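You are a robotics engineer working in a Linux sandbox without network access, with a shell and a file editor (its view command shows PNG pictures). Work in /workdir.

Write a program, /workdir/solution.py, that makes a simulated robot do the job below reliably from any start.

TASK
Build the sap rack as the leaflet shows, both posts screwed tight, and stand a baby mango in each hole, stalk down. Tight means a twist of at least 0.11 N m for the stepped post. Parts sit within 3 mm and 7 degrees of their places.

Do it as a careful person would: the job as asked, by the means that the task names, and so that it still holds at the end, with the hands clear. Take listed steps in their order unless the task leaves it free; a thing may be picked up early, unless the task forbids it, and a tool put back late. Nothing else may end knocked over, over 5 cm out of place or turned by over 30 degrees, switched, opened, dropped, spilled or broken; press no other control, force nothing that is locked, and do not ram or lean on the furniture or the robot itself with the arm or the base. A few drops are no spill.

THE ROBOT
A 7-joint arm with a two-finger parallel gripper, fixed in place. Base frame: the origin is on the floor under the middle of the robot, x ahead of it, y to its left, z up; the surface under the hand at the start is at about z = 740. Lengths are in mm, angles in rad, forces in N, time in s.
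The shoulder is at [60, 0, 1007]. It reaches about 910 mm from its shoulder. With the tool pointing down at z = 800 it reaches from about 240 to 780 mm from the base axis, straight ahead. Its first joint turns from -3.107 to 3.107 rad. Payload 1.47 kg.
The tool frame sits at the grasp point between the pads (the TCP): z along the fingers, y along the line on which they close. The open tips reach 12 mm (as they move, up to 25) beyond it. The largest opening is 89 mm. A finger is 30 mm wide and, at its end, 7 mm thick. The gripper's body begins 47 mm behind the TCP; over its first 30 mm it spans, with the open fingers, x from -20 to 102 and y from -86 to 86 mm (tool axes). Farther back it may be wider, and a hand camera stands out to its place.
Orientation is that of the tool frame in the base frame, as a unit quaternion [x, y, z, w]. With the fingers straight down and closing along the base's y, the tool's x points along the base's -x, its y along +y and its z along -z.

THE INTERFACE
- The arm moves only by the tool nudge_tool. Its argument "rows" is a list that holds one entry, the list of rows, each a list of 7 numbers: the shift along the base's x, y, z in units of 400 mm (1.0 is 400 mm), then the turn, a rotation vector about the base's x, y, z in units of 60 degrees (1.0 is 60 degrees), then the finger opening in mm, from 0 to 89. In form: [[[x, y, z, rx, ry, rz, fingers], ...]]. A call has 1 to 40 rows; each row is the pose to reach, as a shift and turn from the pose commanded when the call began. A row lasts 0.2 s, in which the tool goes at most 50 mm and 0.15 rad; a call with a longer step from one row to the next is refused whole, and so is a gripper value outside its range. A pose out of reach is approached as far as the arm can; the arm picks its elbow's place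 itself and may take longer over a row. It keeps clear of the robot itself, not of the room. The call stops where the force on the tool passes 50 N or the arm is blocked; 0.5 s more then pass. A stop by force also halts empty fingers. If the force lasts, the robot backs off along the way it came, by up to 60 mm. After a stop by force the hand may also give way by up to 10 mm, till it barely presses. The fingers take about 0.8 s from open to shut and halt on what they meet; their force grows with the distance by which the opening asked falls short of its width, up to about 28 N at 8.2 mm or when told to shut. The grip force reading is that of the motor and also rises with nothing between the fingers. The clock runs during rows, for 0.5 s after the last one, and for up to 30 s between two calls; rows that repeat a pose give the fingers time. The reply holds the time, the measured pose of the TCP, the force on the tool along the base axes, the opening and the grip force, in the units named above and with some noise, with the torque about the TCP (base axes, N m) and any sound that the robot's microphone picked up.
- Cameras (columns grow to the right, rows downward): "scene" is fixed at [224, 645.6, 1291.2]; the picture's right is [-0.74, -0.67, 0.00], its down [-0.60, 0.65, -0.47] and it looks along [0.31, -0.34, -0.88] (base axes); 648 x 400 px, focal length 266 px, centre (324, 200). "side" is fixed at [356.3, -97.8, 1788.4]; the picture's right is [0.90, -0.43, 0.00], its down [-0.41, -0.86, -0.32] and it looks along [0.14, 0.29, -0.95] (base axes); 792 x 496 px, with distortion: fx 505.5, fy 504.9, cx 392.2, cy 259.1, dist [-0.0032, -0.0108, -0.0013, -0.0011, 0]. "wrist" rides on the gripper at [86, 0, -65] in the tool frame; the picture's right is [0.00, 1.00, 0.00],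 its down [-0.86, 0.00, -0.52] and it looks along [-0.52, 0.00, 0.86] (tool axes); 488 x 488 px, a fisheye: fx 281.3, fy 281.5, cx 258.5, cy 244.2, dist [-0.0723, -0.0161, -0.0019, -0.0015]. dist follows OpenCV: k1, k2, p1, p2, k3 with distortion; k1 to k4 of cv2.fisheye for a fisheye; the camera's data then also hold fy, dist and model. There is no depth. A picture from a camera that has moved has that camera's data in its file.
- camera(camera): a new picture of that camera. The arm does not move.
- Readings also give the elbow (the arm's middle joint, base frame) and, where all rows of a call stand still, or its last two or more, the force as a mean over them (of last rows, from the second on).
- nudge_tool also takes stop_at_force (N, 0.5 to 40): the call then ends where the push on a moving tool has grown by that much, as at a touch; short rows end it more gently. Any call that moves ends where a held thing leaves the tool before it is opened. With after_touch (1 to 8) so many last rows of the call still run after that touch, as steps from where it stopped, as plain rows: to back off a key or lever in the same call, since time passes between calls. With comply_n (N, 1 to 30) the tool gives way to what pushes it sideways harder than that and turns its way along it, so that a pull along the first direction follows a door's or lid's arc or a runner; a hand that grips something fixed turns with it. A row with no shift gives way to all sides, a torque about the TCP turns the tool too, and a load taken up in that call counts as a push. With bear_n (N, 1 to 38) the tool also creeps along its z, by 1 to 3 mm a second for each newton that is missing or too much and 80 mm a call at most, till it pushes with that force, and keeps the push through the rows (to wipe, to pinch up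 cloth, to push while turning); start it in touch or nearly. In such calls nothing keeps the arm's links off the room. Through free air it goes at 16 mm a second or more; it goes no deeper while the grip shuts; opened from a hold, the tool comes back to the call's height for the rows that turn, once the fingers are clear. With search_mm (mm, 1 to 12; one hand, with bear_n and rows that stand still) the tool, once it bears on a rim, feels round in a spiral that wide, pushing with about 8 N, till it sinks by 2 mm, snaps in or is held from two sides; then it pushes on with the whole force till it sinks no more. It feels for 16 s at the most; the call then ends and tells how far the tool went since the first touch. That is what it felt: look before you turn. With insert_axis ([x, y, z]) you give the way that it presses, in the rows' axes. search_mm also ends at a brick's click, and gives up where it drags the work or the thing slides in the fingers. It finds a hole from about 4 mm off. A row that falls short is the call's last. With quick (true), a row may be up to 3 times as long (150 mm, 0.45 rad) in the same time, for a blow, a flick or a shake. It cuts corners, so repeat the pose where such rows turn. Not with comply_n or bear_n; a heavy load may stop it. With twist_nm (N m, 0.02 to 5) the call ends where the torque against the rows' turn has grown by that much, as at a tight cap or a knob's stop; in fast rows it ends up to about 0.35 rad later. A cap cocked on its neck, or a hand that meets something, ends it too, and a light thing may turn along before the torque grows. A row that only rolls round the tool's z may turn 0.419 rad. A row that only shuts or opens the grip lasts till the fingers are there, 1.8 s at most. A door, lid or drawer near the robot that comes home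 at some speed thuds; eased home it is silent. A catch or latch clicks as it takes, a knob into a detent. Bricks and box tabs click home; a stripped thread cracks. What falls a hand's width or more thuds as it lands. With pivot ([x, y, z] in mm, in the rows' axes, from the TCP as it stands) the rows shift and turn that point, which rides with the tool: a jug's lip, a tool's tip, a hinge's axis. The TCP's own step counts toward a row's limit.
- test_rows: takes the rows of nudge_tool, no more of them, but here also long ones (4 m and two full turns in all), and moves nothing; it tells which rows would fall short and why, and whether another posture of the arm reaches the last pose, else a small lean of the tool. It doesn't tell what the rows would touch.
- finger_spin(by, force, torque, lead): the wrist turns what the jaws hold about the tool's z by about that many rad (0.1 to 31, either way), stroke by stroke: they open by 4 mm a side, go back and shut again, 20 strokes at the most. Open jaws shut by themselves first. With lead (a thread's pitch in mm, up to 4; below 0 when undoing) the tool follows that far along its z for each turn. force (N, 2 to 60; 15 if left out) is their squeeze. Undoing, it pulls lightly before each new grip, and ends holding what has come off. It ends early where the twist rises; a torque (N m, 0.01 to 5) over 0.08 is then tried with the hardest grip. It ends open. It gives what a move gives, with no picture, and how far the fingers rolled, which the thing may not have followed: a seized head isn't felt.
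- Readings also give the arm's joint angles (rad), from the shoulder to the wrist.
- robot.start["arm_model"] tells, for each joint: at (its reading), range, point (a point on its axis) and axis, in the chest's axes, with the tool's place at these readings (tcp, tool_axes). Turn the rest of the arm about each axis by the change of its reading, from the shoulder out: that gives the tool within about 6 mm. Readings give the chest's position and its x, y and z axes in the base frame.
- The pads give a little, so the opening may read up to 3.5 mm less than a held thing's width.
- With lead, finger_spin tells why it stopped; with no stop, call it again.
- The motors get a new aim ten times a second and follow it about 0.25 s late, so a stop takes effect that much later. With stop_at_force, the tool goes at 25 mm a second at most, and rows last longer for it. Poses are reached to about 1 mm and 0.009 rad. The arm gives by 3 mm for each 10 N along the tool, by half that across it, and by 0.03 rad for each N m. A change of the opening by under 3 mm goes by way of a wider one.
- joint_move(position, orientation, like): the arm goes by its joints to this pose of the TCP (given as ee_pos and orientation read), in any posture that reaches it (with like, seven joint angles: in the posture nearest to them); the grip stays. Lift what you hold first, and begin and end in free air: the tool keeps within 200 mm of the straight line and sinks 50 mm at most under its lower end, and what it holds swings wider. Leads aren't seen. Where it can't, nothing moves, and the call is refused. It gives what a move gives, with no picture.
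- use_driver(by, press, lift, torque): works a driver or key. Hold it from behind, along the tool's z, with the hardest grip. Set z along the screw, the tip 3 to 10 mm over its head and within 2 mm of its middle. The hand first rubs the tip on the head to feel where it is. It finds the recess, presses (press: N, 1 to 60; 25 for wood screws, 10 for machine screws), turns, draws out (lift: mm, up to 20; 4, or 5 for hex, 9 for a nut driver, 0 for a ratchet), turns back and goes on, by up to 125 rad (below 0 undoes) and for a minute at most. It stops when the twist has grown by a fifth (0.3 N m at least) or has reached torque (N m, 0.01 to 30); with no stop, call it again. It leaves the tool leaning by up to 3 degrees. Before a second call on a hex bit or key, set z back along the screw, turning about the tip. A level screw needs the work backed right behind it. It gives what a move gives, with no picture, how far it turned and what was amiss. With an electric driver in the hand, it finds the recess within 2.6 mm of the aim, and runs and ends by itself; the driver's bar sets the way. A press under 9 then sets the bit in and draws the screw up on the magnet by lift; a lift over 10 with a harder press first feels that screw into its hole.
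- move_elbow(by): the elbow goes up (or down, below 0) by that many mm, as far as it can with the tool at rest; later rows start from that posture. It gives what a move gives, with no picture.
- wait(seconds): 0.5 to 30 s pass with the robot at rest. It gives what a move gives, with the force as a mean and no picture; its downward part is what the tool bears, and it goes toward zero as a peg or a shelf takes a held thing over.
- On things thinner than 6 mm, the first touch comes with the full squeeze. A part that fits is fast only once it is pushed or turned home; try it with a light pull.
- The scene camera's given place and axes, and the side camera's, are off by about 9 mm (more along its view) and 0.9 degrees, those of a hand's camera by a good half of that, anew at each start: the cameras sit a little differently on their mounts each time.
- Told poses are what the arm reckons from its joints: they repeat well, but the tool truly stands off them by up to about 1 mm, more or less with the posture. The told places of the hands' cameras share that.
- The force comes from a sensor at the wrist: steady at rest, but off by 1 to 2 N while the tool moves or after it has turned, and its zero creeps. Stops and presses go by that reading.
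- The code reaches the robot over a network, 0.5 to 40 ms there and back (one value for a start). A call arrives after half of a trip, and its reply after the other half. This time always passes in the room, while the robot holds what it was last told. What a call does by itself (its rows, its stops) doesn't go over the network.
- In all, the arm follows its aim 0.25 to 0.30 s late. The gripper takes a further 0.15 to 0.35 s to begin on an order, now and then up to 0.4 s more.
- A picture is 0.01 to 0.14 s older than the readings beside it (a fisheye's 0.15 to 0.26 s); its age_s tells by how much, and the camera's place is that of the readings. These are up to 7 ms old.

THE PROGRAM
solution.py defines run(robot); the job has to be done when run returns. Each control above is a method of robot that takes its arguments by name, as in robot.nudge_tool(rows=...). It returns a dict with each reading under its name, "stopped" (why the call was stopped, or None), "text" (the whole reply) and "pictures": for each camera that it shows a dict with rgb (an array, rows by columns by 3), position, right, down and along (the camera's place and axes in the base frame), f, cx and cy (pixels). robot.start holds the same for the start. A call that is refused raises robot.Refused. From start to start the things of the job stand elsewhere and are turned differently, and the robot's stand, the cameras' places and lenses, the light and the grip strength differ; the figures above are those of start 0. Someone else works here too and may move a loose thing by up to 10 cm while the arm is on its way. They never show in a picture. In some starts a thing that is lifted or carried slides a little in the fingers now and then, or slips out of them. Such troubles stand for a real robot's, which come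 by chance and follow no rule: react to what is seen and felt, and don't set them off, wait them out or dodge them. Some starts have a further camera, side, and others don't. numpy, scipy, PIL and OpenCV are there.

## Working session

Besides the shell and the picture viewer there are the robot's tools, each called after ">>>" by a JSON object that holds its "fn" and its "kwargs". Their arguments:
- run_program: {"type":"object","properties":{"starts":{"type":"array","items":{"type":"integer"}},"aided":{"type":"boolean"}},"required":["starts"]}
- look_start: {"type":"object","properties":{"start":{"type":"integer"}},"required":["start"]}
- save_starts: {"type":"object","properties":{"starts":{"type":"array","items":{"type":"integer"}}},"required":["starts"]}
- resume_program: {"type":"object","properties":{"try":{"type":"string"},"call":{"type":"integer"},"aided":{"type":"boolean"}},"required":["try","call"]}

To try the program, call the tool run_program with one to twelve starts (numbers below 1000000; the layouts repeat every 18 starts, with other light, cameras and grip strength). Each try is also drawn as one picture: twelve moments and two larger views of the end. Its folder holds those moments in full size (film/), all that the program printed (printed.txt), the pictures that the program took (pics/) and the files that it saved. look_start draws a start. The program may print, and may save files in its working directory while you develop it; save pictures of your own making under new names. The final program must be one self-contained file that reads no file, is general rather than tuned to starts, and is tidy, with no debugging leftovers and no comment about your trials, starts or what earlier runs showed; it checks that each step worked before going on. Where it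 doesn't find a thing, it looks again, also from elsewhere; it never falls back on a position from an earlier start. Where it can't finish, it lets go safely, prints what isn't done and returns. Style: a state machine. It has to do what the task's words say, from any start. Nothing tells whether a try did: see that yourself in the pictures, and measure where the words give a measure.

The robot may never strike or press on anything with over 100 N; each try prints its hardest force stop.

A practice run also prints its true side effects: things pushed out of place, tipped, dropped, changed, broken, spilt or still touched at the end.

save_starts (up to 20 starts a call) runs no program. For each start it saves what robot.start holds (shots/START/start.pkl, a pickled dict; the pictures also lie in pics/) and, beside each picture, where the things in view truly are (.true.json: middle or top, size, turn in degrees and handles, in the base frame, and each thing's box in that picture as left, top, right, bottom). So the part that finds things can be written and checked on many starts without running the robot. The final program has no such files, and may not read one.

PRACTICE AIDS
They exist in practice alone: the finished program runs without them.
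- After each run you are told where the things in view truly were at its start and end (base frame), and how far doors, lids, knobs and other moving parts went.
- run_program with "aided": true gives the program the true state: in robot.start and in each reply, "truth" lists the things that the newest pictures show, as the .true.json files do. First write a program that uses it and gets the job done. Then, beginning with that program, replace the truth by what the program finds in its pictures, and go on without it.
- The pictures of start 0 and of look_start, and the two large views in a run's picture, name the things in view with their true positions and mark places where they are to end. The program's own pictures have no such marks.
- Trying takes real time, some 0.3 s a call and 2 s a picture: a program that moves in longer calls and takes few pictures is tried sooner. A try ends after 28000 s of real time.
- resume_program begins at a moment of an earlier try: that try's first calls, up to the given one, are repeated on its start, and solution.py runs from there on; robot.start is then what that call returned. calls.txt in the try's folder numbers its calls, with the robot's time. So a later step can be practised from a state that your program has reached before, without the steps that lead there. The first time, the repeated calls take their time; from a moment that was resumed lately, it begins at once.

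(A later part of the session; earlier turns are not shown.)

```bash
cd /workdir && cat src/f_plan.py src/g_parts.py
```

```text
# ---------------------------------------------------------------- planning moves

WRIST_BOXES = [((-37, -52, -160), (37, 52, -100)), ((-58, -17, -125), (-35, 17, -85)), ((72, -16, -98), (106, 16, -62)),
               ((35, -12, -130), (80, 12, -90)), ((-42, -42, -290), (42, 42, -160))]


@lru_cache
def hand_balls(gap):
    """The hand, its camera and the wrist as rows of x, y, z and radius in the tool frame."""
    balls = []
    for low, high in np.array(hand_boxes(gap) + WRIST_BOXES, float):
        radius = (high - low).min() / 2
        ticks = [np.linspace(a + radius, b - radius, int((b - a) / (2 * radius) + 0.99)) for a, b in zip(low, high)]
        balls += [(*p, radius) for p in itertools.product(*ticks)] + [(*p, 0) for p in itertools.product(*zip(low, high))]
    return np.array(balls)


class World:
    """What is known to stand on the table. A thing in the hand is not among them."""

    def __init__(self):
        self.things = []

    def of(self, shape):
        return [thing for thing in self.things if thing.shape is shape]

    def room(self, centres, radii, skip=(), floor_credit=0.0):
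        """For each row of balls, its least distance to anything, up to 40 mm."""
        room = np.minimum(centres[..., 2] - radii - TABLE + floor_credit, 40)
        radii, centres = np.broadcast_to(radii, room.shape), centres.astype(np.float32)
        for thing in self.things:
            if thing not in skip:
                skin = place(thing.pose, thing.shape.skin)
                near = centres[..., 2] - radii < skin[:, 2].max() + 40
                near[near] = length(centres[near] - thing.middle) - radii[near] < thing.shape.size + 40
                credit = floor_credit * (thing.shape is BOARD) - thing.shape.berth
                room[near] = np.minimum(room[near], thing.distance(centres[near]) - radii[near] + credit)
        return room.min(-1)


@dataclass
class Visit:
    """A pose for the hand, the straight way out of it, and the posture at that way's end."""
    index: int
    tool: np.ndarray
    way: np.ndarray
    joints: np.ndarray
    cost: float

    @property
    def hover(self):
        return shifted(self.tool, self.way)


class Planner:
    LEAST_ROOM, AMPLE_ROOM, TRAVEL_ROOM = 3.5, 12.0, 25.0

    def __init__(self, kinematics, world):
        self.kinematics, self.world = kinematics, world
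        self.chance, self.whim = np.random.default_rng(0), 0.0

    def hand_room(self, tools, balls, skip=(), floor_credit=0.0):
        return self.world.room(place_each(tools, balls[:, :3]), balls[:, 3], skip, floor_credit)

    def arm_room(self, joints, balls):
        """The room that the forearm has among the things, and the hand beside the upper arm."""
        tools, points, _ = self.kinematics.forward(joints)
        shares = np.linspace(0, 1, 6)[:, None]
        upper, fore = (points[:, None, a] + shares * (points[:, None, b] - points[:, None, a]) for a, b in ((1, 3), (3, 5)))
        front = balls[balls[:, 2] > -150][::3]
        beside = length(place_each(tools, front[:, :3])[:, :, None] - upper[:, None]).min(2) - front[:, 3] - 60
        return np.minimum(self.world.room(fore[:, 1:], 58.0), beside.min(1))

    def cramp(self, room):
        return np.where(room < self.LEAST_ROOM, np.inf, (np.maximum(self.AMPLE_ROOM - room, 0) / 5) ** 2)

    def visits(self, tools, ways, costs, gap, near, skip=(), most=150):
        """Those of the poses that the hand can go straight into and out of, cheapest first."""
        ways, balls = np.broadcast_to(ways, (len(tools), 3)), hand_balls(round(gap))
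        costs = costs + self.whim * self.chance.random(len(tools))
        room = np.where(np.isfinite(costs) & self.kinematics.within_reach(tools), np.inf, 0)
        for share in (0, 0.08, 0.2, 0.4, 0.7, 1) if ways.any() else (0,):
            free = room >= self.LEAST_ROOM
            room[free] = np.minimum(room[free], self.hand_room(shifted(tools[free], share * ways[free]), balls, skip, 1.0))
        costs = costs + self.cramp(room)
        found = []
        for chosen in np.array_split(np.argsort(costs)[:np.isfinite(costs).sum()], range(most, 6 * most, most))[:-1]:
            if len(found) >= most // 10 or not len(chosen):
                break
            inner, strain = self.kinematics.postures(tools[chosen], near)
            outer, outer_strain = self.kinematics.solve(shifted(tools[chosen], ways[chosen]), inner, 14)
            total = costs[chosen] + np.maximum(strain, outer_strain) + self.cramp(self.arm_room(inner, balls) - 10)
            total += np.maximum(np.abs(outer - inner).max(1) - 0.5, 0) * 10
            found += [Visit(k, tools[k], ways[k], q, cost) for k, q, cost in zip(chosen, outer, total) if np.isfinite(cost)]
        return sorted(found, key=lambda visit: visit.cost)

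    def viewpoint(self, target, size, camera, near, taken):
        """Where to look at a place from: near, unhindered, and unlike the ways in `taken`."""
        ray = np.array([-np.sin(0.37), 0, np.cos(0.37)])
        choices = list(itertools.product(full_turn(30), (-1.05, -0.7, -0.35, 0, 0.3), (1, 1.35, 1.8)))
        tools = np.array([hand_down(target, yaw, pitch) @ pose(position=-camera[:3, 3] - ray * far * max(200, 1.25 * size))
                          for yaw, pitch, far in choices])
        sights = place_each(tools, camera[None, :3, 3]) - target
        hidden = self.world.room(target + sights * np.linspace(0.55, 1, 12)[:, None], 0.0) < 20
        costs = np.array([4 * (far - 1) for _, _, far in choices]) + 10 * hidden + 3 * (unit(sights[:, 0])[:, 2] > 0.94)
        costs[self.hand_room(tools, hand_balls(89)) < 30] = np.inf
        for sight in taken:
            costs += 12 * np.maximum(0.65 - np.arccos(np.clip(unit(sights[:, 0]) @ unit(sight), -1, 1)), 0)
        visits = self.visits(tools, np.zeros(3), costs, 89, near, most=90)
        if not visits:
            raise Setback('a place cannot be looked at')
        return min(visits, key=lambda visit: visit.cost + 0.4 * length(visit.joints - near))

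    def arcs(self, start, goal):
        """Ever higher ways from one posture to another, each a list of postures."""
        yield [start, goal]
        postures = np.linspace(start, goal, int(np.abs(goal - start).max() / 1.1) + 2)
        tools = self.kinematics.forward(postures)[0]
        ends = tools[[0, -1], :3, 3] - self.kinematics.shoulder * [1, 1, 0]
        radius, bearing, z = np.linspace(*[(length(at[:2]), heading(at), at[2]) for at in ends], len(postures)).T
        for height, farthest in itertools.product(TABLE + np.array([150, 185, 220, 270, 340, 430]), (680, 540, 420)):
            out = np.clip(radius, 330, farthest)
            targets = np.column_stack([out * np.cos(bearing), out * np.sin(bearing), np.maximum(z, height)])
            targets[:, :2] += self.kinematics.shoulder[:2]
            moves = targets - tools[:, :3, 3]
            raised = self.kinematics.solve(shifted(tools, moves), postures, 12, turned=0)[0]
            yield [start, *raised[1:-1], goal]
            yield [start, *raised[int(length(moves[0]) < 15):len(raised) - int(length(moves[-1]) < 15)], goal]

    def route(self, start, goal, balls):
        """Postures to swing through from one posture to another, as low as is safe."""
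        best = (-np.inf, None)
        for corners in self.arcs(start, goal):
            path = np.vstack([np.linspace(a, b, int(np.abs(b - a).max() / 0.04) + 3) for a, b in zip(corners, corners[1:])])
            tools = self.kinematics.forward(path)[0]
            room = np.minimum(self.hand_room(tools, balls), self.arm_room(path, balls))
            from_ends = [room[k] + 0.2 * length(tools[:, :3, 3] - tools[k, :3, 3]) for k in (0, -1)]
            spare = np.min(room - np.minimum(self.TRAVEL_ROOM, np.minimum(*from_ends)))
            best = max(best, (spare, corners), key=lambda pair: pair[0])
            if spare > -3:
                break
        if best[0] < -12:
            raise Setback('there is no clear way for the arm')
        return [q for a, b in zip(best[1], best[1][1:]) for q in self.legs(a, b)]

    def legs(self, start, goal):
        """Halves a swing till the tool keeps near a straight line in each part."""
        at = self.kinematics.forward(np.linspace(start, goal, 9))[0][:, :3, 3]
        if length(at - np.linspace(at[0], at[-1], 9)).max() < 90 and at[:, 2].min() > min(at[0, 2], at[-1, 2]) - 25:
            return [goal]
        return self.legs(start, (start + goal) / 2) + self.legs((start + goal) / 2, goal)


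# ---------------------------------------------------------------- how each kind of part is held and where it goes

SEATS = ([(POST, (side * Rail.EYE_AT, 0, Tray.FLOOR)) for side in (-1, 1)]
         + [(rail, (0, 0, Tray.FLOOR + rail.seat)) for rail in (REST, GUIDE)]
         + [(MANGO, (k * Rail.PITCH, 0, 73.0)) for k in range(-2, 3)])


@dataclass
class Goal:
    """A pose at which to let a thing go: in a seat of the rack, or on the way to one."""
    pose: np.ndarray
    cost: float
    seat: np.ndarray = None


@dataclass
class Transfer:
    """How to take hold of a thing, and the pull on it if it is only to be drawn along."""
    thing: Thing
    pick: Visit
    hold: np.ndarray
    opening: float
    cost: float
    pull: np.ndarray = None


def loaded_balls(shape, hold, gap):
    """The hand together with a thing in it."""
    return np.vstack([hand_balls(round(gap)), np.column_stack([local(hold, shape.skin), np.ones(len(shape.skin))])])


def slanted_hold(thing, slant, roll, along, inset, depth, width, rise=0.0, skew=0.0):
    """A hold on a long thing, the fingers at `slant` to its axis and rolled from above about it.

    The point at `along` on the axis lies `inset` from the pads' middle and `depth` behind their tips.
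    """
    up = np.array([0, 1.0, 0]) if thing.stands else thing.pose[2, :3]
    frame = axes_pose(np.cross(up, UP), UP, along * UP) @ pose(turn([0, skew, 0]) @ turn(roll * UP)) @ pose(position=(0, rise, 0))
    c, s = np.cos(slant), np.sin(slant)
    return frame @ axes_pose([0, c, -s], [0, -s, -c], (0, 0, 0)) @ pose(position=(-inset, 0, depth - finger_reach(width)))


@dataclass
class Handling:
    """How a kind of part is held. A hold is the tool's pose in the part's frame."""
    width: float            # of the part between the pads
    opening: float          # of the fingers on the way to it
    release: float          # of the fingers when they let go
    lift: float             # the straight way up from where it lies
    drop: float             # the straight way down to its goal
    force: float = None     # of the grip, if the part cannot bear the full one
    doubt: float = 0.0      # a picture must show it to have slid by more than this to be believed
    DETOUR = 10.0

    def holds(self, thing):
        """Pairs of a hold and its cost; each also serves with the camera on the other side."""
        raise NotImplementedError

    def tugs(self, thing):
        """Like holds, but good enough only to draw the part along the table."""
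        return []

    def seatings(self, hold, seat):
        """The goals in a seat for a part in this hold."""
        raise NotImplementedError

    def resting_places(self, hold, thing, site):
        """Goals from which a part is easier to take up again."""
        return []


class PostHandling(Handling):
    def holds(self, thing):
        if not thing.stands:
            return [(slanted_hold(thing, slant, roll, along, 0, (corner - 15 * abs(np.cos(slant))) / np.sin(slant), self.width),
                     3 * abs(roll) + (10 - corner) / 3 + 6 * (slant > 1.3))
                    for slant in degrees(40, 50, 60, 70, 90, 115, 135) for roll in degrees(-20, 0, 20)
                    for along in (48, 62) for corner in (6.5, 8.5)]
        above = [(slanted_hold(thing, 0, roll, 70, 0, finger_reach(self.width), self.width), 0) for roll in full_turn(15, 180)]
        return above + [(slanted_hold(thing, slant, roll, along, 0, 9, self.width), 1)
                        for slant in degrees(25, 45, 60, 72) for roll in full_turn(15) for along in (55, 68)]

    def seatings(self, hold, seat):
        return [Goal(seat @ flat_pose((0, 0, 0), yaw), 0, seat) for yaw in full_turn(30) if hold[2, 2] < -0.98]

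    def resting_places(self, hold, thing, site):
        floors = [site.rack.pose @ pose(position=(x, 0, Tray.FLOOR)) for x in (-90, 0, 90)]
        goals = [Goal(floor @ flat_pose((0, 0, 0), yaw), self.DETOUR) for floor in floors for yaw in full_turn(20)]
        if not thing.stands:
            goals += [Goal(floors[1] @ flat_pose((0, 0, 0), yaw) @ laid_level(thing), 2 * self.DETOUR) for yaw in (0, np.pi)]
        return goals


class RailHandling(Handling):
    def holds(self, thing):
        return [(hand_down((x, 0, z), 0), abs(x) / 15 + (z - 17) / 3) for x in (0, -38, 38, -90, 90) for z in (17, 21, 25)]

    def seatings(self, hold, seat):
        return [Goal(way, 0, seat) for way in (seat, seat @ HALF_TURN)]


class MangoHandling(Handling):
    FINGER_ROOM = 4.6
    OVERSHOOT = 1.2         # let go right over the hole, it tips toward the hand

    def holds(self, thing):
        return [(slanted_hold(thing, slant, roll, -3 if slant < 1.6 else -8, 7 if slant < 1.6 else -7, 8.5, self.width, rise),
                 4 * abs(roll) + rise / 3 + abs(slant - 1.0))
                for slant in degrees(35, 42, 50, 58, 66, 74, 84, 105, 125, 140) for roll in degrees(-30, -15, 0, 15, 30)
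                for rise in (0, 3, 6)]

    def tugs(self, thing):
        return [(slanted_hold(thing, slant, roll, along, 7 * np.sign(np.cos(slant)), 8.5, self.width, rise, skew),
                 4 * abs(roll) + 5 * abs(skew) + abs(along + 5) / 15 + rise / 3)
                for slant in degrees(35, 50, 65, 80, 100, 115, 130, 145) for roll in degrees(*range(-30, 31, 10))
                for skew in degrees(*range(-36, 37, 12)) for along in (-25, -5, 15) for rise in (0, 3, 6)]

    def seatings(self, hold, seat):
        if hold[2, 2] > 0:
            return []
        upright = seated_mango(pose(), 0)
        balls = hand_balls(round(self.width))
        lowest = np.min(place(upright @ hold, balls[:, :3])[:, 2] - balls[:, 3], where=length(balls[:, :3]) < 45, initial=99)
        plate = Tray.FLOOR + GUIDE.seat + Rail.PLATE - SEATS[-1][1][2]
        fall = max(plate + self.FINGER_ROOM - lowest, 0)
        upright = shifted(upright, self.OVERSHOOT * unit((upright @ hold)[:3, 2] * [1, 1, 0]))
        return [Goal(seat @ flat_pose((fall + more) * UP, yaw) @ upright, max(fall + more - 30, 0) / 2.5, seat)
                for yaw in full_turn(15) for more in (0, 7) if fall + more < 45]

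    def resting_places(self, hold, thing, site):
        goals = []
        for x, y, yaw in itertools.product((-360, 360), (-100, 0, 100), full_turn(30)):
            rest = site.board.pose @ flat_pose((x, y, BOARD.height), yaw) @ laid_level(thing)
            outward = (rest[:3, 3] - site.shoulder) * [1, 1, 0]
            goals.append(Goal(rest, self.DETOUR + max(length(outward) - 480, 0) / 50 + 2 * (1 + rest[:3, 2] @ unit(outward))))
        return goals


def laid_level(thing):
    """A lying thing's pose on a level surface, with the same side up as it has now."""
    rest = STANCES[thing.shape][-1].rest
    roll = heading(rest[2, :2]) - heading(thing.pose[2, :2])
    return rest @ pose(turn(roll * UP))


HANDLING = {POST: PostHandling(width=20, opening=46, release=40, lift=70, drop=45),
            REST: RailHandling(width=56, opening=76, release=72, lift=125, drop=110),
            GUIDE: RailHandling(width=78, opening=89, release=89, lift=70, drop=50),
            MANGO: MangoHandling(width=52, opening=74, release=58, lift=85, drop=90, force=10.0, doubt=3.5)}


class Site:
    """The rack on its board, and the transfers that build it up."""

    def __init__(self, planner, rack):
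        self.planner, self.world, self.rack = planner, planner.world, rack
        self.shoulder = planner.kinematics.shoulder
        self.board = Thing(BOARD, flat_pose([*rack.at[:2], TABLE], heading(rack.pose[:3, 0])))

    def open_seats(self):
        """The shapes still missing, in the leaflet's order, with their seats."""
        seats = [(shape, self.rack.pose @ pose(position=at)) for shape, at in SEATS]
        return [(shape, seat) for shape, seat in seats
                if not any(rider.shape is shape and length(rider.at - seat[:3, 3]) < 30 for rider in self.rack.riders)]

    def picks(self, thing, holds, opening, near):
        """The visits at which a thing can be gripped in one of these holds."""
        handling = HANDLING[thing.shape]
        pairs = [(thing.pose @ hold @ way, cost) for hold, cost in holds for way in (pose(), HALF_TURN)]
        if not pairs:
            return []
        tools, costs = (np.array(column, float) for column in zip(*pairs))
        ways = unit(UP - tools[:, :3, 1] * tools[:, 2:3, 1]) * handling.lift
        shut_room = self.planner.hand_room(tools, hand_balls(round(handling.width)), [thing], 1.0)
        costs[shut_room < Planner.LEAST_ROOM] = np.inf
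        return self.planner.visits(tools, ways, costs, opening, near)

    def placing(self, thing, hold, near, seated):
        """The best visit and goal for a thing in this hold: in a seat, or else at a resting place."""
        handling = HANDLING[thing.shape]
        if seated:
            goals = [goal for shape, seat in self.open_seats() if shape is thing.shape for goal in handling.seatings(hold, seat)]
        else:
            goals = handling.resting_places(hold, thing, self)
        if not goals:
            return None
        poses, costs = np.array([goal.pose for goal in goals]), np.array([goal.cost for goal in goals], float)
        if not seated:
            below = self.rack if thing.shape is POST else self.board
            costs += 8 * (length(poses[:, :3, 3] - thing.came_from) < 30)
            costs += self.planner.cramp(self.world.room(place_each(poses, thing.shape.skin), 12.0, [thing, below], 40))
        visits = self.planner.visits(poses @ hold, handling.drop * UP, costs, handling.release, near, [thing], most=40)
        return (visits[0], goals[visits[0].index]) if visits else None

    def transfer(self, thing, near):
        """The cheapest way to bring a thing to its seat, or else nearer to that; None if there is none."""
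        handling = HANDLING[thing.shape]
        picks, best = self.picks(thing, handling.holds(thing), handling.opening, near), None
        for seated, least in ((True, 3), (False, Handling.DETOUR)):
            tried = []
            for pick in picks:
                hold = inverse(thing.pose) @ pick.tool
                if len(tried) > 20 or best and pick.cost + least > best.cost:
                    break
                if any(length(turn_between(hold, other)) < 0.1 for other in tried) or seated and not handling.seatings(hold, pose()):
                    continue
                tried.append(hold)
                placing = self.placing(thing, hold, pick.joints, seated)
                if placing and (not best or pick.cost + placing[0].cost < best.cost):
                    best = Transfer(thing, pick, hold, handling.opening, pick.cost + placing[0].cost)
        return best or self.haul(thing, near)

    def by_the_top(self, mango, near):
        """A way to take hold of a mango that stands in a hole."""
        holds = [(pose(position=(1, 0, 0)) @ slanted_hold(mango, 0, roll, along, 0, 0, 46), (along - 19) / 1.5)
                 for roll in full_turn(10, 180) for along in (19, 21, 23, 25, 28, 31)]
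        for pick in self.picks(mango, holds, 60, near)[:1]:
            return Transfer(mango, pick, inverse(mango.pose) @ pick.tool, 60, pick.cost)
        return None

    def nearest_seat(self, thing):
        seats = [self.rack.pose @ pose(position=at) for shape, at in SEATS if shape is thing.shape]
        return min(seats, key=lambda seat: length(seat[:3, 3] - thing.at))

    def haul(self, thing, near):
        """A way to draw a thing along the table toward the robot."""
        inward = unit((self.shoulder - thing.at) * [1, 1, 0])
        pulls = [turn(side * UP) @ inward * far + 11 * UP for far in (110, 70) for side in degrees(0, 25, -25, 50, -50)]
        for pick in self.picks(thing, HANDLING[thing.shape].tugs(thing), 84, near)[:10]:
            hold = inverse(thing.pose) @ pick.tool
            for pull in pulls:
                tools = np.array([shifted(pick.tool, pull * share + 11 * UP * (1 - share)) for share in (0.3, 0.6, 1)])
                if self.planner.hand_room(tools, loaded_balls(thing.shape, hold, 84), [thing, self.board]).min() > 5:
                    return Transfer(thing, pick, hold, 84, pick.cost + 3 * Handling.DETOUR, pull)
        return None
```

```bash
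cd /workdir && sed -n 1,290p src/h_job.py
```

```text
# ---------------------------------------------------------------- the job

class Job:
    """The state machine. Each state does one step, checks it and returns the next state."""
    MOST_SETBACKS, MOST_ROUNDS, SURE = 25, 45, 0.6

    def __init__(self, robot):
        self.arm, self.world = Arm(robot), World()
        self.kinematics = Kinematics(robot.start)
        self.planner = Planner(self.kinematics, self.world)
        self.fixtures = [Thing(Slab(65, 65, 330), pose(position=[*self.kinematics.shoulder[:2], TABLE]))]
        self.fixtures += [Thing(Slab(40, 40, 90), pose(position=picture['position'] - 30 * UP))
                          for name, picture in robot.start['pictures'].items() if name != 'wrist']
        self.site = self.thing = self.plan = self.goal = self.taken_at = None
        self.hold = None            # while a thing is in the hand, the tool's pose in its frame
        self.way_out = None         # while the hand is down among things, the pose that it came from
        self.rack_in_doubt = False
        self.views = []
        self.setbacks = self.rounds = self.surveys = self.searches = 0

    def run(self):
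        state = self.survey
        while state:
            try:
                state = state()
            except Setback as setback:
                print(f'Setback: {setback}.')
                self.setbacks += 1
                self.planner.whim += 1.5
                state = self.recover if self.setbacks < self.MOST_SETBACKS else self.give_up if state != self.give_up else None

    # ------------------------------------------------------------ moving and looking

    def travel(self, visit):
        gap = round(self.arm.gap)
        balls = hand_balls(gap) if self.hold is None else loaded_balls(self.thing.shape, self.hold, gap)
        for joints in self.planner.route(self.arm.joints, visit.joints, balls):
            self.swing(joints)

    def swing(self, joints, splits=3):
        """Goes to a posture by the joints, in halves where the robot refuses the whole."""
        try:
            stopped = self.arm.swing(self.kinematics.forward(joints[None])[0][0], joints)
        except Setback:
            if not splits:
                raise
            self.swing((self.arm.joints + joints) / 2, splits - 1)
            self.swing(joints, splits - 1)
        else:
            self.expect(stopped)

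    def expect(self, stopped):
        if stopped:
            raise Setback(f'a move ended early ({stopped})')

    def look_from(self, tools):
        """Pictures from those of the poses that the hand can take."""
        views = []
        for tool in tools:
            for visit in self.planner.visits(tool[None], np.zeros(3), np.zeros(1), 89, self.arm.joints):
                self.travel(visit)
                views.append(self.arm.look())
        return views

    def look_at(self, targets, size):
        """A picture of each place, each from another side."""
        views = []
        for target in targets:
            taken = [view.pose[:3, 3] - target for view in views]
            self.travel(self.planner.viewpoint(target, size, self.arm.camera, self.arm.joints, taken))
            views.append(self.arm.look())
        return views

    def back_out(self):
        if self.way_out is not None:
            goal, self.way_out = self.way_out, None
            self.expect(self.arm.shift(goal[:3, 3] - self.arm.pose[:3, 3], step=12))

    def look_at_rack(self):
        ends = [place(self.site.rack.pose, (x, 0, 40)) for x in (-150, 150)]
        return self.look_at(sorted(ends, key=lambda end: length(end - self.arm.pose[:3, 3])), 150)

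    def follow_rack(self, views, reaches=(6, 3, 2)):
        """Fits the rack anew, as it is loose and may have shifted. Tells whether the pictures bear it out."""
        rack = self.site.rack
        level = flat_pose(rack.at, heading(rack.pose[:3, 0]))
        fit([rack], views, [held_near(level, reaches[0] / 2, 0.001, reaches[0] / 600, 0.3)], reaches, self.world.things)
        rack.likeness = likeness(rack, views, self.world.things)
        self.rack_in_doubt = rack.likeness < self.SURE
        return not self.rack_in_doubt

    def loose(self, shape):
        return [thing for thing in self.world.of(shape) if thing not in self.site.rack.riders]

    def missing(self, shape):
        return sum(kind is shape for kind, _ in self.site.open_seats()) - len(self.loose(shape))

    def take_stock(self, views, centre, half, shapes, least):
        """Adds to the world the parts of these shapes that are still missing and show in the pictures."""
        chart = Chart(views, centre, half, 3)
        on_table = (length(chart.xy - self.kinematics.shoulder[:2]) < 950) & (chart.on(self.site.board)[1] > -BOARD.half[1] - 25)
        for shape in shapes:
            if self.missing(shape) > 0:
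                free = on_table & ~chart.under([thing for thing in self.world.things if thing.shape in (shape, MANGO, POST, LEAFLET)]
                                               + self.loose(REST) + self.loose(GUIDE))
                self.world.things += discover(shape, chart, free, self.world.things, self.missing(shape), least)

    # ------------------------------------------------------------ states: finding things

    def survey(self):
        """Sweeps the table from high above for the tray and the rails."""
        self.surveys += 1
        if self.surveys > 3:
            return self.give_up
        shoulder, height = self.kinematics.shoulder * [1, 1, 0], TABLE + 340
        self.site, self.world.things = None, self.fixtures + [Thing(Slab(1200, 1200, 275), pose(position=TABLE * UP))]
        self.arm.opening = 89.0
        self.expect(self.arm.shift(max(height - self.arm.pose[2, 3], 0) * UP))
        bearings = degrees(-55, -20, 15, 50, 85) if self.surveys == 1 else degrees(*range(-130, 140, 32))
        bearings = bearings[::-1] if self.arm.pose[1, 3] > shoulder[1] else bearings
        self.views = self.look_from([hand_down(shoulder + turn(a * UP) @ [400, 0, height], a + np.pi, -0.5) for a in bearings])
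        chart = Chart(self.views, shoulder, 950, 5)
        allowed = length(chart.xy - shoulder[:2]) < 850
        found = [STANCES[shape][0].candidates(chart, TABLE + 8, allowed, 1) for shape in (TRAY, REST, GUIDE)]
        if not all(found):
            return self.survey
        rack, *rails = [candidates[0][1] for candidates in found]
        if local(rack.pose, shoulder)[1] > 0:
            rack.pose = rack.pose @ HALF_TURN
        self.site = Site(self.planner, rack)
        unseen = Thing(Slab(340, 100, 270), self.site.board.pose @ pose(position=(0, 305, 0)))
        self.world.things = self.fixtures + [rack, *rails, unseen]
        return self.calibrate

    def calibrate(self):
        """Finds how the camera really sits on the hand, from near views of the rails and the tray."""
        rack, things = self.site.rack, self.world.of(REST) + self.world.of(GUIDE) + [self.site.rack]
        stands = [((-60, -10, 182), 0, 0), ((-100, 20, 172), -np.pi / 2, -0.7), ((0, -30, 192), -np.pi / 2, 0),
                  ((100, 20, 172), -np.pi / 2, -0.7), ((60, -10, 182), np.pi, 0)]
        views = self.look_from([rack.pose @ hand_down(*stand) for stand in stands])
        fit(things[:2], views, [held_near(rail.pose, 30, 0.15) for rail in things[:2]], (16, 12, 8, 4, 2), mount=self.arm.mount)
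        settle(rack, views, (), (12, 8, 4))
        fit(things, views + self.views, [resting_prior(thing) for thing in things], (3, 2, 2), mount=self.arm.mount)
        if len(views) < 4 or min(likeness(thing, views, ()) for thing in things) < self.SURE:
            self.arm.mount.correction = pose()
            return self.survey
        self.arm.mount.known = True
        self.views += views
        return self.map_out

    def map_out(self):
        """Finds what must be kept clear of, and the posts and the mangoes."""
        self.site = Site(self.planner, self.site.rack)
        board, unseen = self.site.board, self.world.things.pop()
        chart = Chart(self.views, board.at, 800, 5)
        x, y = chart.on(board)
        leaflet = discover(LEAFLET, chart, (y > BOARD.half[1] - 10) & (np.abs(x) < 500), [], 1, 0.75)
        shirts = discover(SHIRTS, chart, np.abs(x) > BOARD.half[0] + 80, [], 1, 0.3)
        beyond = Thing(Slab(1000, 150, 400), board.pose @ pose(position=(0, 600, 0)))
        self.world.things += [board, beyond] + (leaflet or [unseen]) + shirts
        self.take_stock(self.views, board.at, 660, (MANGO, POST), 0.5)
        return self.search if self.missing(MANGO) > 0 or self.missing(POST) > 0 else self.choose

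    def search(self):
        """Looks all round the rack for parts that are missing, from other sides each time."""
        self.searches += 1
        spots = [(420, -80), (360, 200), (0, 150), (-360, 200), (-450, -60), (0, -120)]
        views = []
        for x, y in spots if self.searches % 2 else spots[::-1]:
            try:
                views += self.look_at([place(self.site.board.pose, (x, y, 20))], 230)
            except Setback:
                continue
        self.take_stock(views, self.site.board.at, 720, (REST, GUIDE, MANGO, POST), 0.5)
        return self.choose

    def find_rack(self):
        """Looks for the rack round the place where it was last."""
        rack, was = self.site.rack, self.site.rack.pose
        views = self.look_at_rack()
        if self.follow_rack(views):
            return self.choose
        views += self.look_at([rack.at] * 2, 260)
        chart = Chart(views, was[:3, 3], 420, 3)
        for _, tray in STANCES[TRAY][0].candidates(chart, was[2, 3], length(chart.xy - was[:2, 3]) < 150, 4):
            rack.move_to(tray.pose if tray.pose[:3, 0] @ was[:3, 0] > 0 else tray.pose @ HALF_TURN)
            if self.follow_rack(views, (14, 8, 4, 2)):
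                return self.choose
        rack.move_to(was)
        raise Setback('the rack is not where it was')

    def choose(self):
        """Takes the leaflet's next step, with the part that is easiest to bring there."""
        if self.rack_in_doubt:
            return self.find_rack
        self.rounds += 1
        seats = self.site.open_seats()
        if not seats:
            return self.inspect
        loose = sorted(self.loose(seats[0][0]), key=lambda thing: length(thing.at - self.kinematics.shoulder))
        if self.rounds > self.MOST_ROUNDS or not loose and self.searches > 5:
            return self.give_up
        if not loose:
            return self.search
        costs = {}
        for thing in loose:
            if thing.shape is MANGO and thing.stands:
                self.thing = thing
                return self.check_mango
            plan = self.site.transfer(thing, self.arm.joints)
            costs[thing] = (plan.cost if plan else 60) + 6 * thing.setbacks
            if costs[thing] < 8:
                break
        self.thing = min(costs, key=costs.get)
        return self.locate

    def locate(self):
        """Looks closely at the chosen part, and round about it if it is not where it was."""
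        thing, others = self.thing, self.world.things
        self.arm.opening = 89.0
        self.arm.fingers(89, rows=1)
        self.views = self.look_at([thing.middle] * 2, thing.shape.size)
        was = thing.middle
        if settle(thing, self.views, others) < self.SURE:
            self.world.things.remove(thing)
            self.take_stock(self.views, was, thing.shape.size + 220, (thing.shape,), self.SURE)
            return self.choose
        self.plan = self.site.transfer(thing, self.arm.joints)
        if not self.plan:
            raise Setback(f'the {thing.shape.name} cannot be reached')
        return self.grasp

    # ------------------------------------------------------------ states: taking and carrying

    def grasp(self):
        """Goes down to the part, making sure on the way that it is still there, and grips it."""
        thing, plan, handling = self.thing, self.plan, HANDLING[self.thing.shape]
        self.arm.fingers(plan.opening, rows=1)
        self.travel(plan.pick)
        self.way_out = plan.pick.hover
        for share in (0.55, 0):
            self.views.append(self.arm.look())
            fit([thing], self.views, [resting_prior(thing)], (3, 2), self.world.things)
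            thing.likeness = likeness(thing, self.views[-1:], self.world.things)
            if thing.likeness < 0.75 * self.SURE and length(thing.at - thing.doubted_at) > 3:
                thing.doubted_at = thing.at
                raise Setback(f'the {thing.shape.name} may have been moved')
            tool = pose(plan.pick.tool[:3, :3], place(thing.pose, plan.hold[:3, 3]))
            self.expect(self.arm.move(shifted(tool, share * plan.pick.way), step=8 if share else 3, stop_at_force=5))
        if handling.force:
            self.arm.pinch(plan.opening - 6 if plan.pull is not None else handling.width + 2 - 5 * thing.stands, handling.force)
        else:
            self.arm.fingers(0, rows=4)
        if not self.grips():
            self.arm.fingers(plan.opening)
            raise Setback(f'the fingers missed the {thing.shape.name}')
        self.world.things.remove(thing)
        self.hold, thing.came_from = inverse(thing.pose) @ self.arm.pose, thing.at
        self.taken_at = self.arm.pose
        if plan.pull is not None:
            return self.haul
        if thing.shape is MANGO and thing.stands:
            return self.straighten
        if self.arm.shift(unit(plan.pick.way) * 14, step=3.5, stop_at_force=4.5) and self.grips():
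            self.let_go(plan.opening)
            raise Setback(f'the {thing.shape.name} is caught')
        self.back_out()
        return self.carry

    def grips(self):
        return self.arm.squeeze > 2.5 and self.arm.gap > 0.6 * HANDLING[self.thing.shape].width

    def haul(self):
        """Draws a far part nearer along the table."""
        pull = self.plan.pull
        self.way_out = shifted(self.way_out, pull)
        self.arm.shift(pull[2] * UP, step=4)
        self.arm.shift(pull * [1, 1, 0], step=5, stop_at_force=5)
        self.arm.shift(-pull[2] * UP, step=1.5, stop_at_force=2.5)
        self.let_go(self.plan.opening)
        return self.locate

    def see_in_hand(self):
        """Measures how the part sits in the fingers now. Gives the picture."""
        thing, view = self.thing, self.arm.look()
        seen = fit_in_hand(thing.shape, self.hold, view, self.arm.gap, self.world.things)
        thing.likeness = seen.likeness
        if not self.grips() or seen.likeness < 0.7 * self.SURE:
```

```bash
cd /workdir && sed -n 290,520p src/h_job.py; cat hooks.py; cat ed.py build.sh lg.sh sm.sh
```

```text
        if not self.grips() or seen.likeness < 0.7 * self.SURE:
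            raise Setback(f'the {thing.shape.name} is not seen in the fingers')
        thing.pose = view.tool @ inverse(self.hold)
        if max(length(seen.at - thing.at), 35 * length(turn_between(thing.pose, seen.pose))) > HANDLING[thing.shape].doubt:
            thing.pose, self.hold = seen.pose, inverse(seen.pose) @ view.tool
        return view

    def carry(self):
        """Brings the part over its goal, planning anew if it has slid in the fingers."""
        thing = self.thing
        self.see_in_hand()
        for _ in range(3):
            planned = self.hold
            options = [self.site.placing(thing, planned, self.arm.joints, seated) for seated in (True, False)]
            if not any(options):
                break
            visit, self.goal = min(filter(None, options), key=lambda option: option[0].cost)
            self.travel(visit)
            view = self.see_in_hand()
            if length(planned[:3, 3] - self.hold[:3, 3]) < 2.5 and length(turn_between(planned, self.hold)) < 0.07:
                self.aim(view, visit.way)
                return self.set_down if self.goal.seat is None else {POST: self.screw, MANGO: self.stand}.get(thing.shape, self.slip_on)
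        raise Setback(f'the {thing.shape.name} cannot be brought to its place')

    def aim(self, view, way):
        """Sets the part right above its goal, going by the picture."""
        rack = self.site.rack
        on_rack = inverse(rack.pose) @ self.goal.pose
        if self.goal.seat is not None and self.thing.shape not in (REST, GUIDE):     # a rail hides the rack
            others = self.world.things + [self.thing]
            fit([rack], [view], [held_near(rack.pose, 0.3, 0.0005, 0.001, 0.2)], (3, 2), others)
            rack.likeness = likeness(rack, [view], others)
            self.rack_in_doubt = rack.likeness < 0.6 * self.SURE
            if self.rack_in_doubt:
                raise Setback('the rack is not seen under the hand')
        self.goal.pose = rack.pose @ on_rack
        self.expect(self.arm.move(shifted(self.goal.pose, way) @ self.hold, step=5))
        self.way_out = self.arm.pose

    # ------------------------------------------------------------ states: putting parts in

    def above_goal(self):
        return (self.arm.pose @ inverse(self.hold))[2, 3] - self.goal.pose[2, 3]

    def move_part(self, height, step, aside=(0, 0, 0), **options):
        """Brings the part to `height` above its goal."""
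        stopped = self.arm.move(shifted(self.goal.pose, height * UP + aside) @ self.hold, step, **options)
        if not self.grips():
            raise Setback(f'the {self.thing.shape.name} slipped out')
        return stopped

    def lower(self, free, end, force):
        """Goes down to `free` mm above the goal, then slowly on to `end` or till the part touches."""
        for height, step in ((free + 10, 5), (free, 5), (end, 1.6)):
            if self.move_part(height, step, stop_at_force=force if height == end else 4):
                break

    def feel_in(self, home, force):
        """Presses the part down, and while it stays over `home` mm high, tries again a little aside."""
        for radius, bearing in [(0, 0)] + list(itertools.product((1.8, 3.6), degrees(0, 180, 60, 240, 120, 300))):
            aside = radius * turn(bearing * UP) @ self.site.rack.pose[:3, 1]
            if self.above_goal() > home and radius:
                self.move_part(self.above_goal() + 5, 2, aside)
            if self.above_goal() > home:
                self.move_part(-4, 1.6, aside, stop_at_force=force)
        if self.above_goal() > home:
            raise Setback(f'the {self.thing.shape.name} does not go down to its place')

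    def let_go(self, opening):
        self.thing.pose = self.arm.pose @ inverse(self.hold)
        self.world.things.append(self.thing)
        self.hold = None
        self.arm.fingers(opening, rows=4)
        self.back_out()

    def set_down(self):
        """Rests the part where it is easier to take up again."""
        self.lower(8, -4, 2.5)
        self.let_go(HANDLING[self.thing.shape].opening)
        return self.locate

    def screw(self):
        """Feels the post onto its stud and screws it tight."""
        self.lower(14, 0, 2.5)
        self.feel_in(5.5, 6)
        if self.above_goal() < 0.5:
            raise Setback('the post did not meet its stud')
        self.thing.pose = self.arm.pose @ inverse(self.hold)
        centred = hand_down(place(self.thing.pose, (0, 0, 70)), heading(-self.arm.pose[:3, 0]))
        self.arm.fingers(32)
        self.arm.move(centred, step=3)
        self.hold = inverse(self.thing.pose) @ self.arm.pose
        self.way_out = shifted(centred, 60 * UP)
        tight = any('torque' in (self.arm.call('finger_spin', by=25, force=20, torque=0.2, lead=1.0) or '') for _ in range(4))
        self.let_go(HANDLING[POST].release)
        if not tight:
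            raise Setback('the post did not come tight')
        return self.check

    def slip_on(self):
        """Lowers a rail over the posts."""
        self.lower(Post.HEIGHT + 3 - self.thing.shape.seat, -4, 2.5)
        self.feel_in(2.5, 5)
        self.let_go(HANDLING[self.thing.shape].release)
        return self.check

    def stand(self):
        """Lowers a mango into its hole as far as the fingers can go, and lets it slide home."""
        self.lower(25, 0, 2.5)
        if self.above_goal() > 12:
            raise Setback('the mango met something on its way into the hole')
        self.let_go(self.arm.gap + 7)
        self.thing.pose = seated_mango(self.goal.seat, spin_in(self.goal.seat, self.thing))
        return self.check_mango

    def straighten(self):
        """Eases a leaning mango up in its hole, turns it upright and seats it again."""
        seat = self.site.nearest_seat(self.thing)
        self.goal = Goal(seated_mango(seat, spin_in(seat, self.thing)), 0, seat)
        self.arm.shift(6 * UP, step=2)
        self.move_part(7, 2)
        self.move_part(5, 1)
        self.move_part(-2, 0.7, stop_at_force=1.2)
        self.way_out = shifted(self.arm.pose, 60 * UP)
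        self.let_go(self.arm.gap + 10)
        return self.check_mango

    # ------------------------------------------------------------ states: checking and ending

    def in_place(self, thing):
        seat = self.site.nearest_seat(thing)
        return length(thing.at - seat[:3, 3]) < 2.6 and angle_between(thing.axis, seat[:3, 2]) < np.radians(6.3)

    def accept(self, thing):
        self.site.rack.riders.append(thing)
        self.follow_rack(self.views)
        self.planner.whim = 0.0
        return self.choose

    def check(self):
        """Looks whether a post or a rail sits in its place, and where the rack is now."""
        thing, rack, others = self.thing, self.site.rack, self.world.things
        seat = inverse(rack.pose) @ self.goal.seat
        self.arm.fingers(89, rows=1)
        self.views = self.look_at_rack()
        if thing.shape is not POST:
            self.follow_rack(self.views)
            fit([thing], self.views, [held_near(thing.pose, 5, 0.1, 0.3)], (8, 4, 2), others)
            thing.likeness = likeness(thing, self.views, others)
            if thing.likeness < self.SURE or not self.in_place(thing):
                raise Setback(f'the {thing.shape.name} does not sit right')
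        thing.pose = rack.pose @ seat
        return self.accept(thing)

    def check_mango(self):
        """Looks whether a mango stands upright in its hole."""
        mango = self.thing
        self.arm.fingers(89, rows=1)
        self.views = self.look_at([mango.at + 15 * UP] * 2, 150)
        self.follow_rack(self.views)
        if settle_in_seat(mango, self.site.nearest_seat(mango), self.views, self.world.things) < self.SURE:
            self.world.things.remove(mango)
            raise Setback('the mango is not seen in its hole')
        if not self.in_place(mango) and mango.straightenings < 3:
            mango.straightenings += 1
            self.plan = self.site.by_the_top(mango, self.arm.joints)
            if self.plan:
                return self.grasp
        return self.accept(mango)

    def inspect(self):
        """Has a last look at the whole rack, and lifts the hand clear."""
        rack = self.site.rack
        self.views = self.look_at([place(rack.pose, (x, 0, 90)) for x in (-110, 0, 110)], 170)
        if not self.follow_rack(self.views):
            raise Setback('the rack is not where it was')
        for mango in [rider for rider in rack.riders if rider.shape is MANGO and not rider.inspected]:
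            mango.inspected, self.thing = True, mango
            if likeness(mango, best_views(mango, self.views, self.world.things, 2), self.world.things) < 0.75 * self.SURE:
                rack.riders.remove(mango)
                return self.check_mango
        self.arm.shift(60 * UP)
        askew = sum(not self.in_place(thing) for thing in rack.riders)
        print(f'The sap rack is built and filled, but {askew} mango(es) still lean.' if askew else 'The sap rack is built and filled.')
        return None

    def recover(self):
        """Gets the hand clear after a setback, and takes the work up again."""
        if self.thing:
            self.thing.setbacks += 1
        if self.hold is not None and not self.grips():
            return self.find_dropped
        self.back_out()
        if self.hold is not None:
            return self.put_back if self.rack_in_doubt or self.thing.setbacks % 3 == 0 else self.carry
        return self.choose if self.arm.mount.known else self.survey

    def put_back(self):
        """Returns the part in the hand to where it was taken from."""
        pick = self.plan.pick
        self.travel(pick)
        self.way_out = pick.hover
        self.arm.move(self.taken_at, step=4, stop_at_force=3)
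        self.let_go(self.plan.opening)
        return self.choose

    def find_dropped(self):
        """Looks for a part that has left the fingers, round the place below them."""
        shape, spot = self.thing.shape, [*self.arm.pose[:2, 3], TABLE + 30]
        self.hold = None
        self.arm.fingers(self.arm.gap)
        self.back_out()
        self.arm.fingers(89, rows=1)
        self.views = self.look_at([np.array(spot)] * 3, 240)
        self.follow_rack(self.views)
        self.take_stock(self.views, spot, shape.size + 260, (shape,), self.SURE)
        return self.choose

    def give_up(self):
        """Puts down what is held, gets the hand clear and tells what is left to do."""
        missing = [shape.name for shape, _ in self.site.open_seats()] if self.site else ['everything']
        print('Not done. Still to be put in place:', ', '.join(missing))
        if self.hold is not None and self.grips():
            self.back_out()
            self.put_back()
        return None


def run(robot):
    Job(robot).run()


# ================================================================ development hooks
import time as _time, pickle as _pickle, builtins as _b, traceback as _tb
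np.set_printoptions(precision=1, suppress=True, linewidth=200)
_f = open('log.txt', 'a'); _N = {'calls': 0, 'pics': 0, 'truth': [], 'job': None}
def note(*a): _b.print(*a, file=_f, flush=True)
def print(*a):
    note('PRINT', *a); _N['pr'] = _N.get('pr', 0) + 1
    if _N['pr'] < 7 or not str(a[0]).startswith('Setback'): _b.print(*[str(x)[:90] for x in a])
def _tr(thing):
    c = {REST: (0, 0, 9), GUIDE: (0, 0, 9), TRAY: (0, 0, 8), POST: (0, 0, 51), LEAFLET: (0, 96.5, 132.5)}.get(thing.shape, (0, 0, 0))
    c = place(thing.pose, c); name = {LEAFLET: 'sap rack leaflet'}.get(thing.shape, thing.shape.name)
    k = 2 if thing.shape in (POST, MANGO) else 0; d = thing.pose[:3, k] * (-1 if thing.shape is MANGO else 1)
    s = f'{name[-6:]} {c} y{np.degrees(heading(d)):.1f} e{np.degrees(np.arcsin(d[2])):.1f} lk{thing.likeness:.2f}'
    T = [t for t in _N['truth'] if t['name'] == name]
    if T:
        t = min(T, key=lambda t: length(t['centre'] - c))
        s += f" | err {c - t['centre']} true y{t['yaw']:.0f} t{t['tilt']}"
    return s
class _Robot:
    def __init__(s, r): s.r, s.start, s.Refused = r, r.start, r.Refused
    def __getattr__(s, name):
        def f(**k):
            _N['calls'] += 1; o = {a: b for a, b in k.items() if a not in ('rows', 'like', 'position', 'orientation', 'camera', 'seconds')}
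            try: r = getattr(s.r, name)(**k)
            except s.Refused as e: note(f'  #{_N["calls"]} {name} REFUSED', e, k if name == 'joint_move' else ''); raise
            if r.get('truth'): _N['truth'] = r['truth']
            if name == 'camera':
                _N['pics'] += 1; j = _N['job']; c = dict(r['pictures']['wrist']); c['rgb'] = cv2.imencode('.png', c['rgb'])[1]
                _pickle.dump(dict(cam=c, tool=j.arm.pose, gap=j.arm.gap, mount=j.arm.mount.correction, truth=r.get('truth'), hold=j.hold, thing=j.thing and (j.thing.shape.name, j.thing.pose),
                    things=[(t.shape.name, t.pose) for t in j.world.things]), open(f'p{_N["pics"]:03d}.pkl', 'wb'))
                note(f'  #{_N["calls"]} pic {_N["pics"]}')
            elif name != 'wait':
                x = {a: b for a, b in r.items() if a not in _KEYS and not a.startswith('stopped')}
                like = f' dq{np.abs(np.array(k["like"]) - r["joint angles"]).max():.2f} J{np.array(r["joint angles"])}' if name == 'joint_move' else ''
                note(f'  #{_N["calls"]} {name[:6]} t{r["time"]:.0f} {np.array(r["ee_pos"])} F{np.array(r.get("mean force", r["contact_force"]))} g{r["finger_gap"]}/{r["gripper_force"]}{like}', o or '', r['stopped'] or '', x or '')
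            return r
        return f
_KEYS = ['stopped', 'text', 'time', 'ee_pos', 'orientation', 'contact_force', 'wrist_torque', 'finger_gap', 'gripper_force', 'joint angles', 'elbow', 'chest position', 'chest axes', 'pictures', 'truth', 'mean force', "joints allow a turn about the tool's z of"]
def _wrap(name):
    f = getattr(Job, name)
    def g(self, *a, **k):
        t0 = _time.process_time()
        if name not in ('see_in_hand', 'aim'): note(f'== {name} after #{_N["calls"]}')
        if name in ('choose', 'recover', 'carry', 'locate', 'check_mango') and self.site: _save(self, name)
        try: return f(self, *a, **k)
        finally:
            if name in ('calibrate', 'map_out', 'search', 'find_dropped'):
                note('   mount', self.arm.mount.correction[:3, 3], np.degrees(turn_between(pose(), self.arm.mount.correction)))
                for t in self.world.things:
                    if t.shape.name != 'slab' or t.shape is SHIRTS: note('   ', _tr(t))
            elif name in ('locate', 'see_in_hand', 'check', 'check_mango', 'grasp', 'straighten'):
                note(f'   >{name}', _tr(self.thing))
                if name == 'locate' and self.plan: note(f'   plan cost {self.plan.cost:.1f} slant {np.degrees(np.arccos(np.clip(-self.plan.hold[2, 2], -1, 1))):.0f} roll {np.degrees(np.arcsin(self.plan.pick.tool[2, 1])):.0f} cam {self.plan.hold[2, 0] < 0} pull {self.plan.pull}')
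                if name == 'see_in_hand' and self.hold is not None: X = inverse(self.hold); note('   inhand', X[:3, 3], np.degrees(turn_between(inverse(self.plan.hold), X)))
                if name[:5] == 'check': note('   >rack', _tr(self.site.rack), 'local', local(self.site.rack.pose, self.thing.at), np.degrees(self.thing.axis[:2]))
            elif name == 'aim': note('   goal', self.goal.pose[:3, 3], _tr(self.site.rack))
            if _time.process_time() - t0 > 8: note(f'   cpu {_time.process_time() - t0:.0f}s')
    setattr(Job, name, g)
for _n in 'survey calibrate map_out search choose locate grasp haul see_in_hand carry aim set_down screw slip_on stand check check_mango inspect recover give_up straighten put_back find_rack find_dropped'.split():
    if hasattr(Job, _n): _wrap(_n)
_SH = {'rest': REST, 'guide': GUIDE, 'tray': TRAY, 'post': POST, 'mango': MANGO, 'leaflet': LEAFLET, 'board': BOARD, 'shirts': SHIRTS}
def _save(j, state):
    import os
    fn = f's_{_N["calls"]:04d}.pkl'
    if os.path.exists(fn): return
    things = list(j.world.things); extra = [t for t in (j.thing, j.site.board) if t is not None and t not in things]; al = things + extra
    def key(sh): return next((k for k, v in _SH.items() if v is sh), None) or (*sh.half, sh.height, sh.berth)
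    p = j.plan
    _pickle.dump(dict(time=j.arm.reading['time'], ee=j.arm.reading['ee_pos'], state=state, calls=_N['calls'], pics=_N['pics'], mount=j.arm.mount.correction, opening=j.arm.opening, n=len(things),
        things=[(key(t.shape), {k: v for k, v in vars(t).items() if k not in ('shape', 'riders')}) for t in al], rack=al.index(j.site.rack), board=al.index(j.site.board),
        riders=[al.index(t) for t in j.site.rack.riders], thing=al.index(j.thing) if j.thing else None, camera=j.arm.camera,
        plan=p and (vars(p.pick), p.hold, p.opening, p.cost, p.pull), plain={k: v for k, v in vars(j).items() if v is None or isinstance(v, (int, float, np.ndarray))}), open(fn, 'wb'))
def _load(j, start):
    import glob
    for fn in sorted(glob.glob('/workdir/runs/*/s_*.pkl'))[::-1]:
        d = _pickle.load(open(fn, 'rb'))
        if abs(d['time'] - start['time']) < 0.3 and length(np.subtract(d['ee'], start['ee_pos'])) < 1: break
    else: raise RuntimeError('no snapshot')
    note('RESUMED', fn); al = []
    for k, v in d['things']:
        t = Thing(_SH[k] if isinstance(k, str) else Slab(*k), v['pose']); vars(t).update(v); al.append(t)
    vars(j).update({k: v for k, v in d['plain'].items() if k in vars(j)}); j.setbacks = 0
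    j.world.things = al[:d['n']]; j.site = Site(j.planner, al[d['rack']]); j.site.board = al[d['board']]; j.site.rack.riders = [al[k] for k in d['riders']]
    j.thing = None if d['thing'] is None else al[d['thing']]
    if d['plan']: j.plan = Transfer(j.thing, Visit(**d['plan'][0]), *d['plan'][1:])
    j.arm.mount.correction, j.arm.mount.known, j.arm.opening, j.arm.camera = d['mount'], True, d['opening'], d['camera']
    _N['calls'], _N['pics'] = d['calls'], d['pics']
    real = j.survey
    def first(): j.survey = real; return globals().get('experiment', lambda j, s: s)(j, getattr(j, d['state']))
    j.survey = first
def run(robot):
    _N['truth'] = robot.start.get('truth') or []
    Job.MOST_SETBACKS = 8
    r = _Robot(robot)
    if robot.start['time'] > 0.5:
        import glob
        r.start = dict(robot.start); r.start['pictures'] = _pickle.load(open('/workdir/shots/0/start.pkl', 'rb'))['pictures']
    j = _N['job'] = Job(r)
    try:
        if robot.start['time'] > 0.5: _load(j, robot.start)
        j.run()
    except Exception: note(_tb.format_exc()); _b.print('CRASH', _tb.format_exc()[-400:])
    note('END', _N['calls'], 'calls', _N['pics'], 'pics', j.setbacks, 'setbacks', f'cpu {_time.process_time():.0f}')
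def sub(f,a,b):
    f='/workdir/src/'+[x for x in __import__('os').listdir('/workdir/src') if x.startswith(f)][0]
    s=open(f).read(); assert s.count(a)==1,(f,s.count(a),a); open(f,'w').write(s.replace(a,b))
#!/bin/bash
cd /workdir; cat src/[a-z]_*.py > core.py; cat core.py hooks.py > solution.py; python3 -c "import core"
#!/bin/bash
# lg.sh run from to : condensed log
f=$(ls -d /workdir/runs/$1*|head -1)/log.txt
sed -n "${2:-1},${3:-9999}p" $f | grep -v ' pic [0-9]*$x' | sed -e "s/the force on the tool changed by as much as was asked; the commanded pose now lies on the row's line, as far along as the tool got/FSTOP/; s/; the commanded pose is now the measured one//; s/{'stop_at_force': \([0-9.]*\)}/sf\1/; s/{'by': 25, 'force': 20, 'torque': 0.2, 'lead': 1.0}//; s/  */ /g" | cut -c1-${W:-200}
#!/bin/bash
# summary of runs: states sequence + checks
for d in /workdir/runs/$1*; do f=$d/log.txt; echo "--- $(basename $d): $(tail -1 $f)"
grep -n '^==\|PRINT' $f | sed 's/ after #[0-9]*//; s/== //; s/PRINT Setback//' | grep -v ':choose\|:grasp\|:carry\|:survey\|:calibrate\|:recover' | cut -c1-70| sed 's/check_mango/cm/; s/locate/L/; s/straighten/STR/' | tr '\n' ' '; echo
[ -n "$2" ] && grep -A1 '>check_mango' $f | grep -v '^--' | sed 's/.*lk\(....\) | err \(.*\) true y.* t\(.*\)/\1 \2 t\3/' | paste - - | sed 's/\t.*local/ local/; s/  */ /g'
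done
```

```bash
cd /workdir && cat t25.py; ls exp*.py; tail -n 40 exp2*.py | head -90; for d in runs/021* runs/022*; do echo $d; cat $d/printed.txt | head -60 | cut -c1-160; done
```

```text
import re,glob,sys,pickle
from core import *
np.set_printoptions(precision=1, suppress=True, linewidth=200)
def width(hold):
    p=local(hold,MANGO.grid.reshape(-1,3)); tip=finger_reach(50)
    p=p[(np.abs(p[:,0])<15)&(p[:,2]<tip)&(p[:,2]>tip-37)]
    return np.ptp(p[:,1])
for pre in sys.argv[1:]:
  for f in sorted(glob.glob('runs/'+pre+'*/log.txt')):
    L=open(f).read().split('\n'); run=f[:-8]; seq=None; out=[]
    for i,l in enumerate(L):
        m=re.search(r'pic (\d+)$',l)
        if m: pic=int(m[1])
        if l.startswith('== grasp'): seq=[]; n=0
        elif seq is not None and l.startswith('   >grasp'):
            s=[x for x in seq if 2<x[1]<6]
            if 'mango' in l and len(seq)<9 and s:
                d=pickle.load(open(f'{run}/p{pic:03d}.pkl','rb')); T=d['thing'][1].copy(); T[:3,3]=np.array(re.findall(r'[-\d.]+',l[l.index('['):l.index(']')]),float)
                tool=pose(d['tool'][:3,:3],at); W=s[0][0]+0.26*s[0][1]; w=width(inverse(T)@tool)
                out.append((abs(T[2,2])>.8,W,W-w))
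            seq=None
        elif seq is not None and 'nudge' in l:
            if "'stop_at_force': 5}" in l: n+=1; at=np.array(re.findall(r'[-\d.]+',l[l.index('['):l.index(']')]),float)
            elif n==2 and 'stop_at' not in l:
                m=re.search(r't(\d+) .* g([\d.]+)/([\d.]+)',l); seq.append((float(m[2]),float(m[3])))
    print(run); print(' side',' '.join('%.1f(%+.1f)'%o[1:] for o in out if not o[0])); print(' top ',' '.join('%.1f(%+.1f)'%o[1:] for o in out if o[0]))
exp1.py
exp10.py
exp11.py
exp12.py
exp2.py
exp3.py
exp30.py
exp4.py
exp5.py
exp6.py
exp7.py
exp8.py
exp9.py
def run(robot):
    a = Arm(robot)
    R = down(np.pi)
    a.jm([442, 398, 930], R)
    a.go([442, 398, 880], hold=2, g=60); a.pic('p0')
    a.go([442, 398, 818], hold=2); a.pic('p1')
    a.go(g=0, hold=4); show(a.pic('p2'), 'post')
    a.go([442, 398, 880], hold=2); show(a.pic('p3'), 'post')
    a.go([460, 298, 880], hold=2); show(a.pic('p4'), 'post')
    a.go([460, 298, 840], hold=2); show(a.pic('p5'), 'post')
    a.go([460, 298, 815], step=2, stop_at_force=3); print(a.last['text']); show(a.pic('p6'), 'post')
    a.call('wait', seconds=0.5)
    a.go(hold=3, bear_n=5); print(a.last['text']); a.sync(); show(a.pic('p7'), 'post')
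    for k in range(3):
        a.call('finger_spin', by=25.0, force=20, torque=0.2, lead=1.0)
        r = a.pic(f'p8{k}'); show(r, 'post'); show(r, 'tray')
        if 'twist' in a.last['text']: break
    a.go(g=60, hold=2)
    a.go([460, 298, 900], hold=2); show(a.pic('p9'), 'post')
runs/021_start6
[680.4, 53.8, 778.0] 73.5
['stopped', 'text', 'every row is in reach', 'pictures']
runs/022_start6
```

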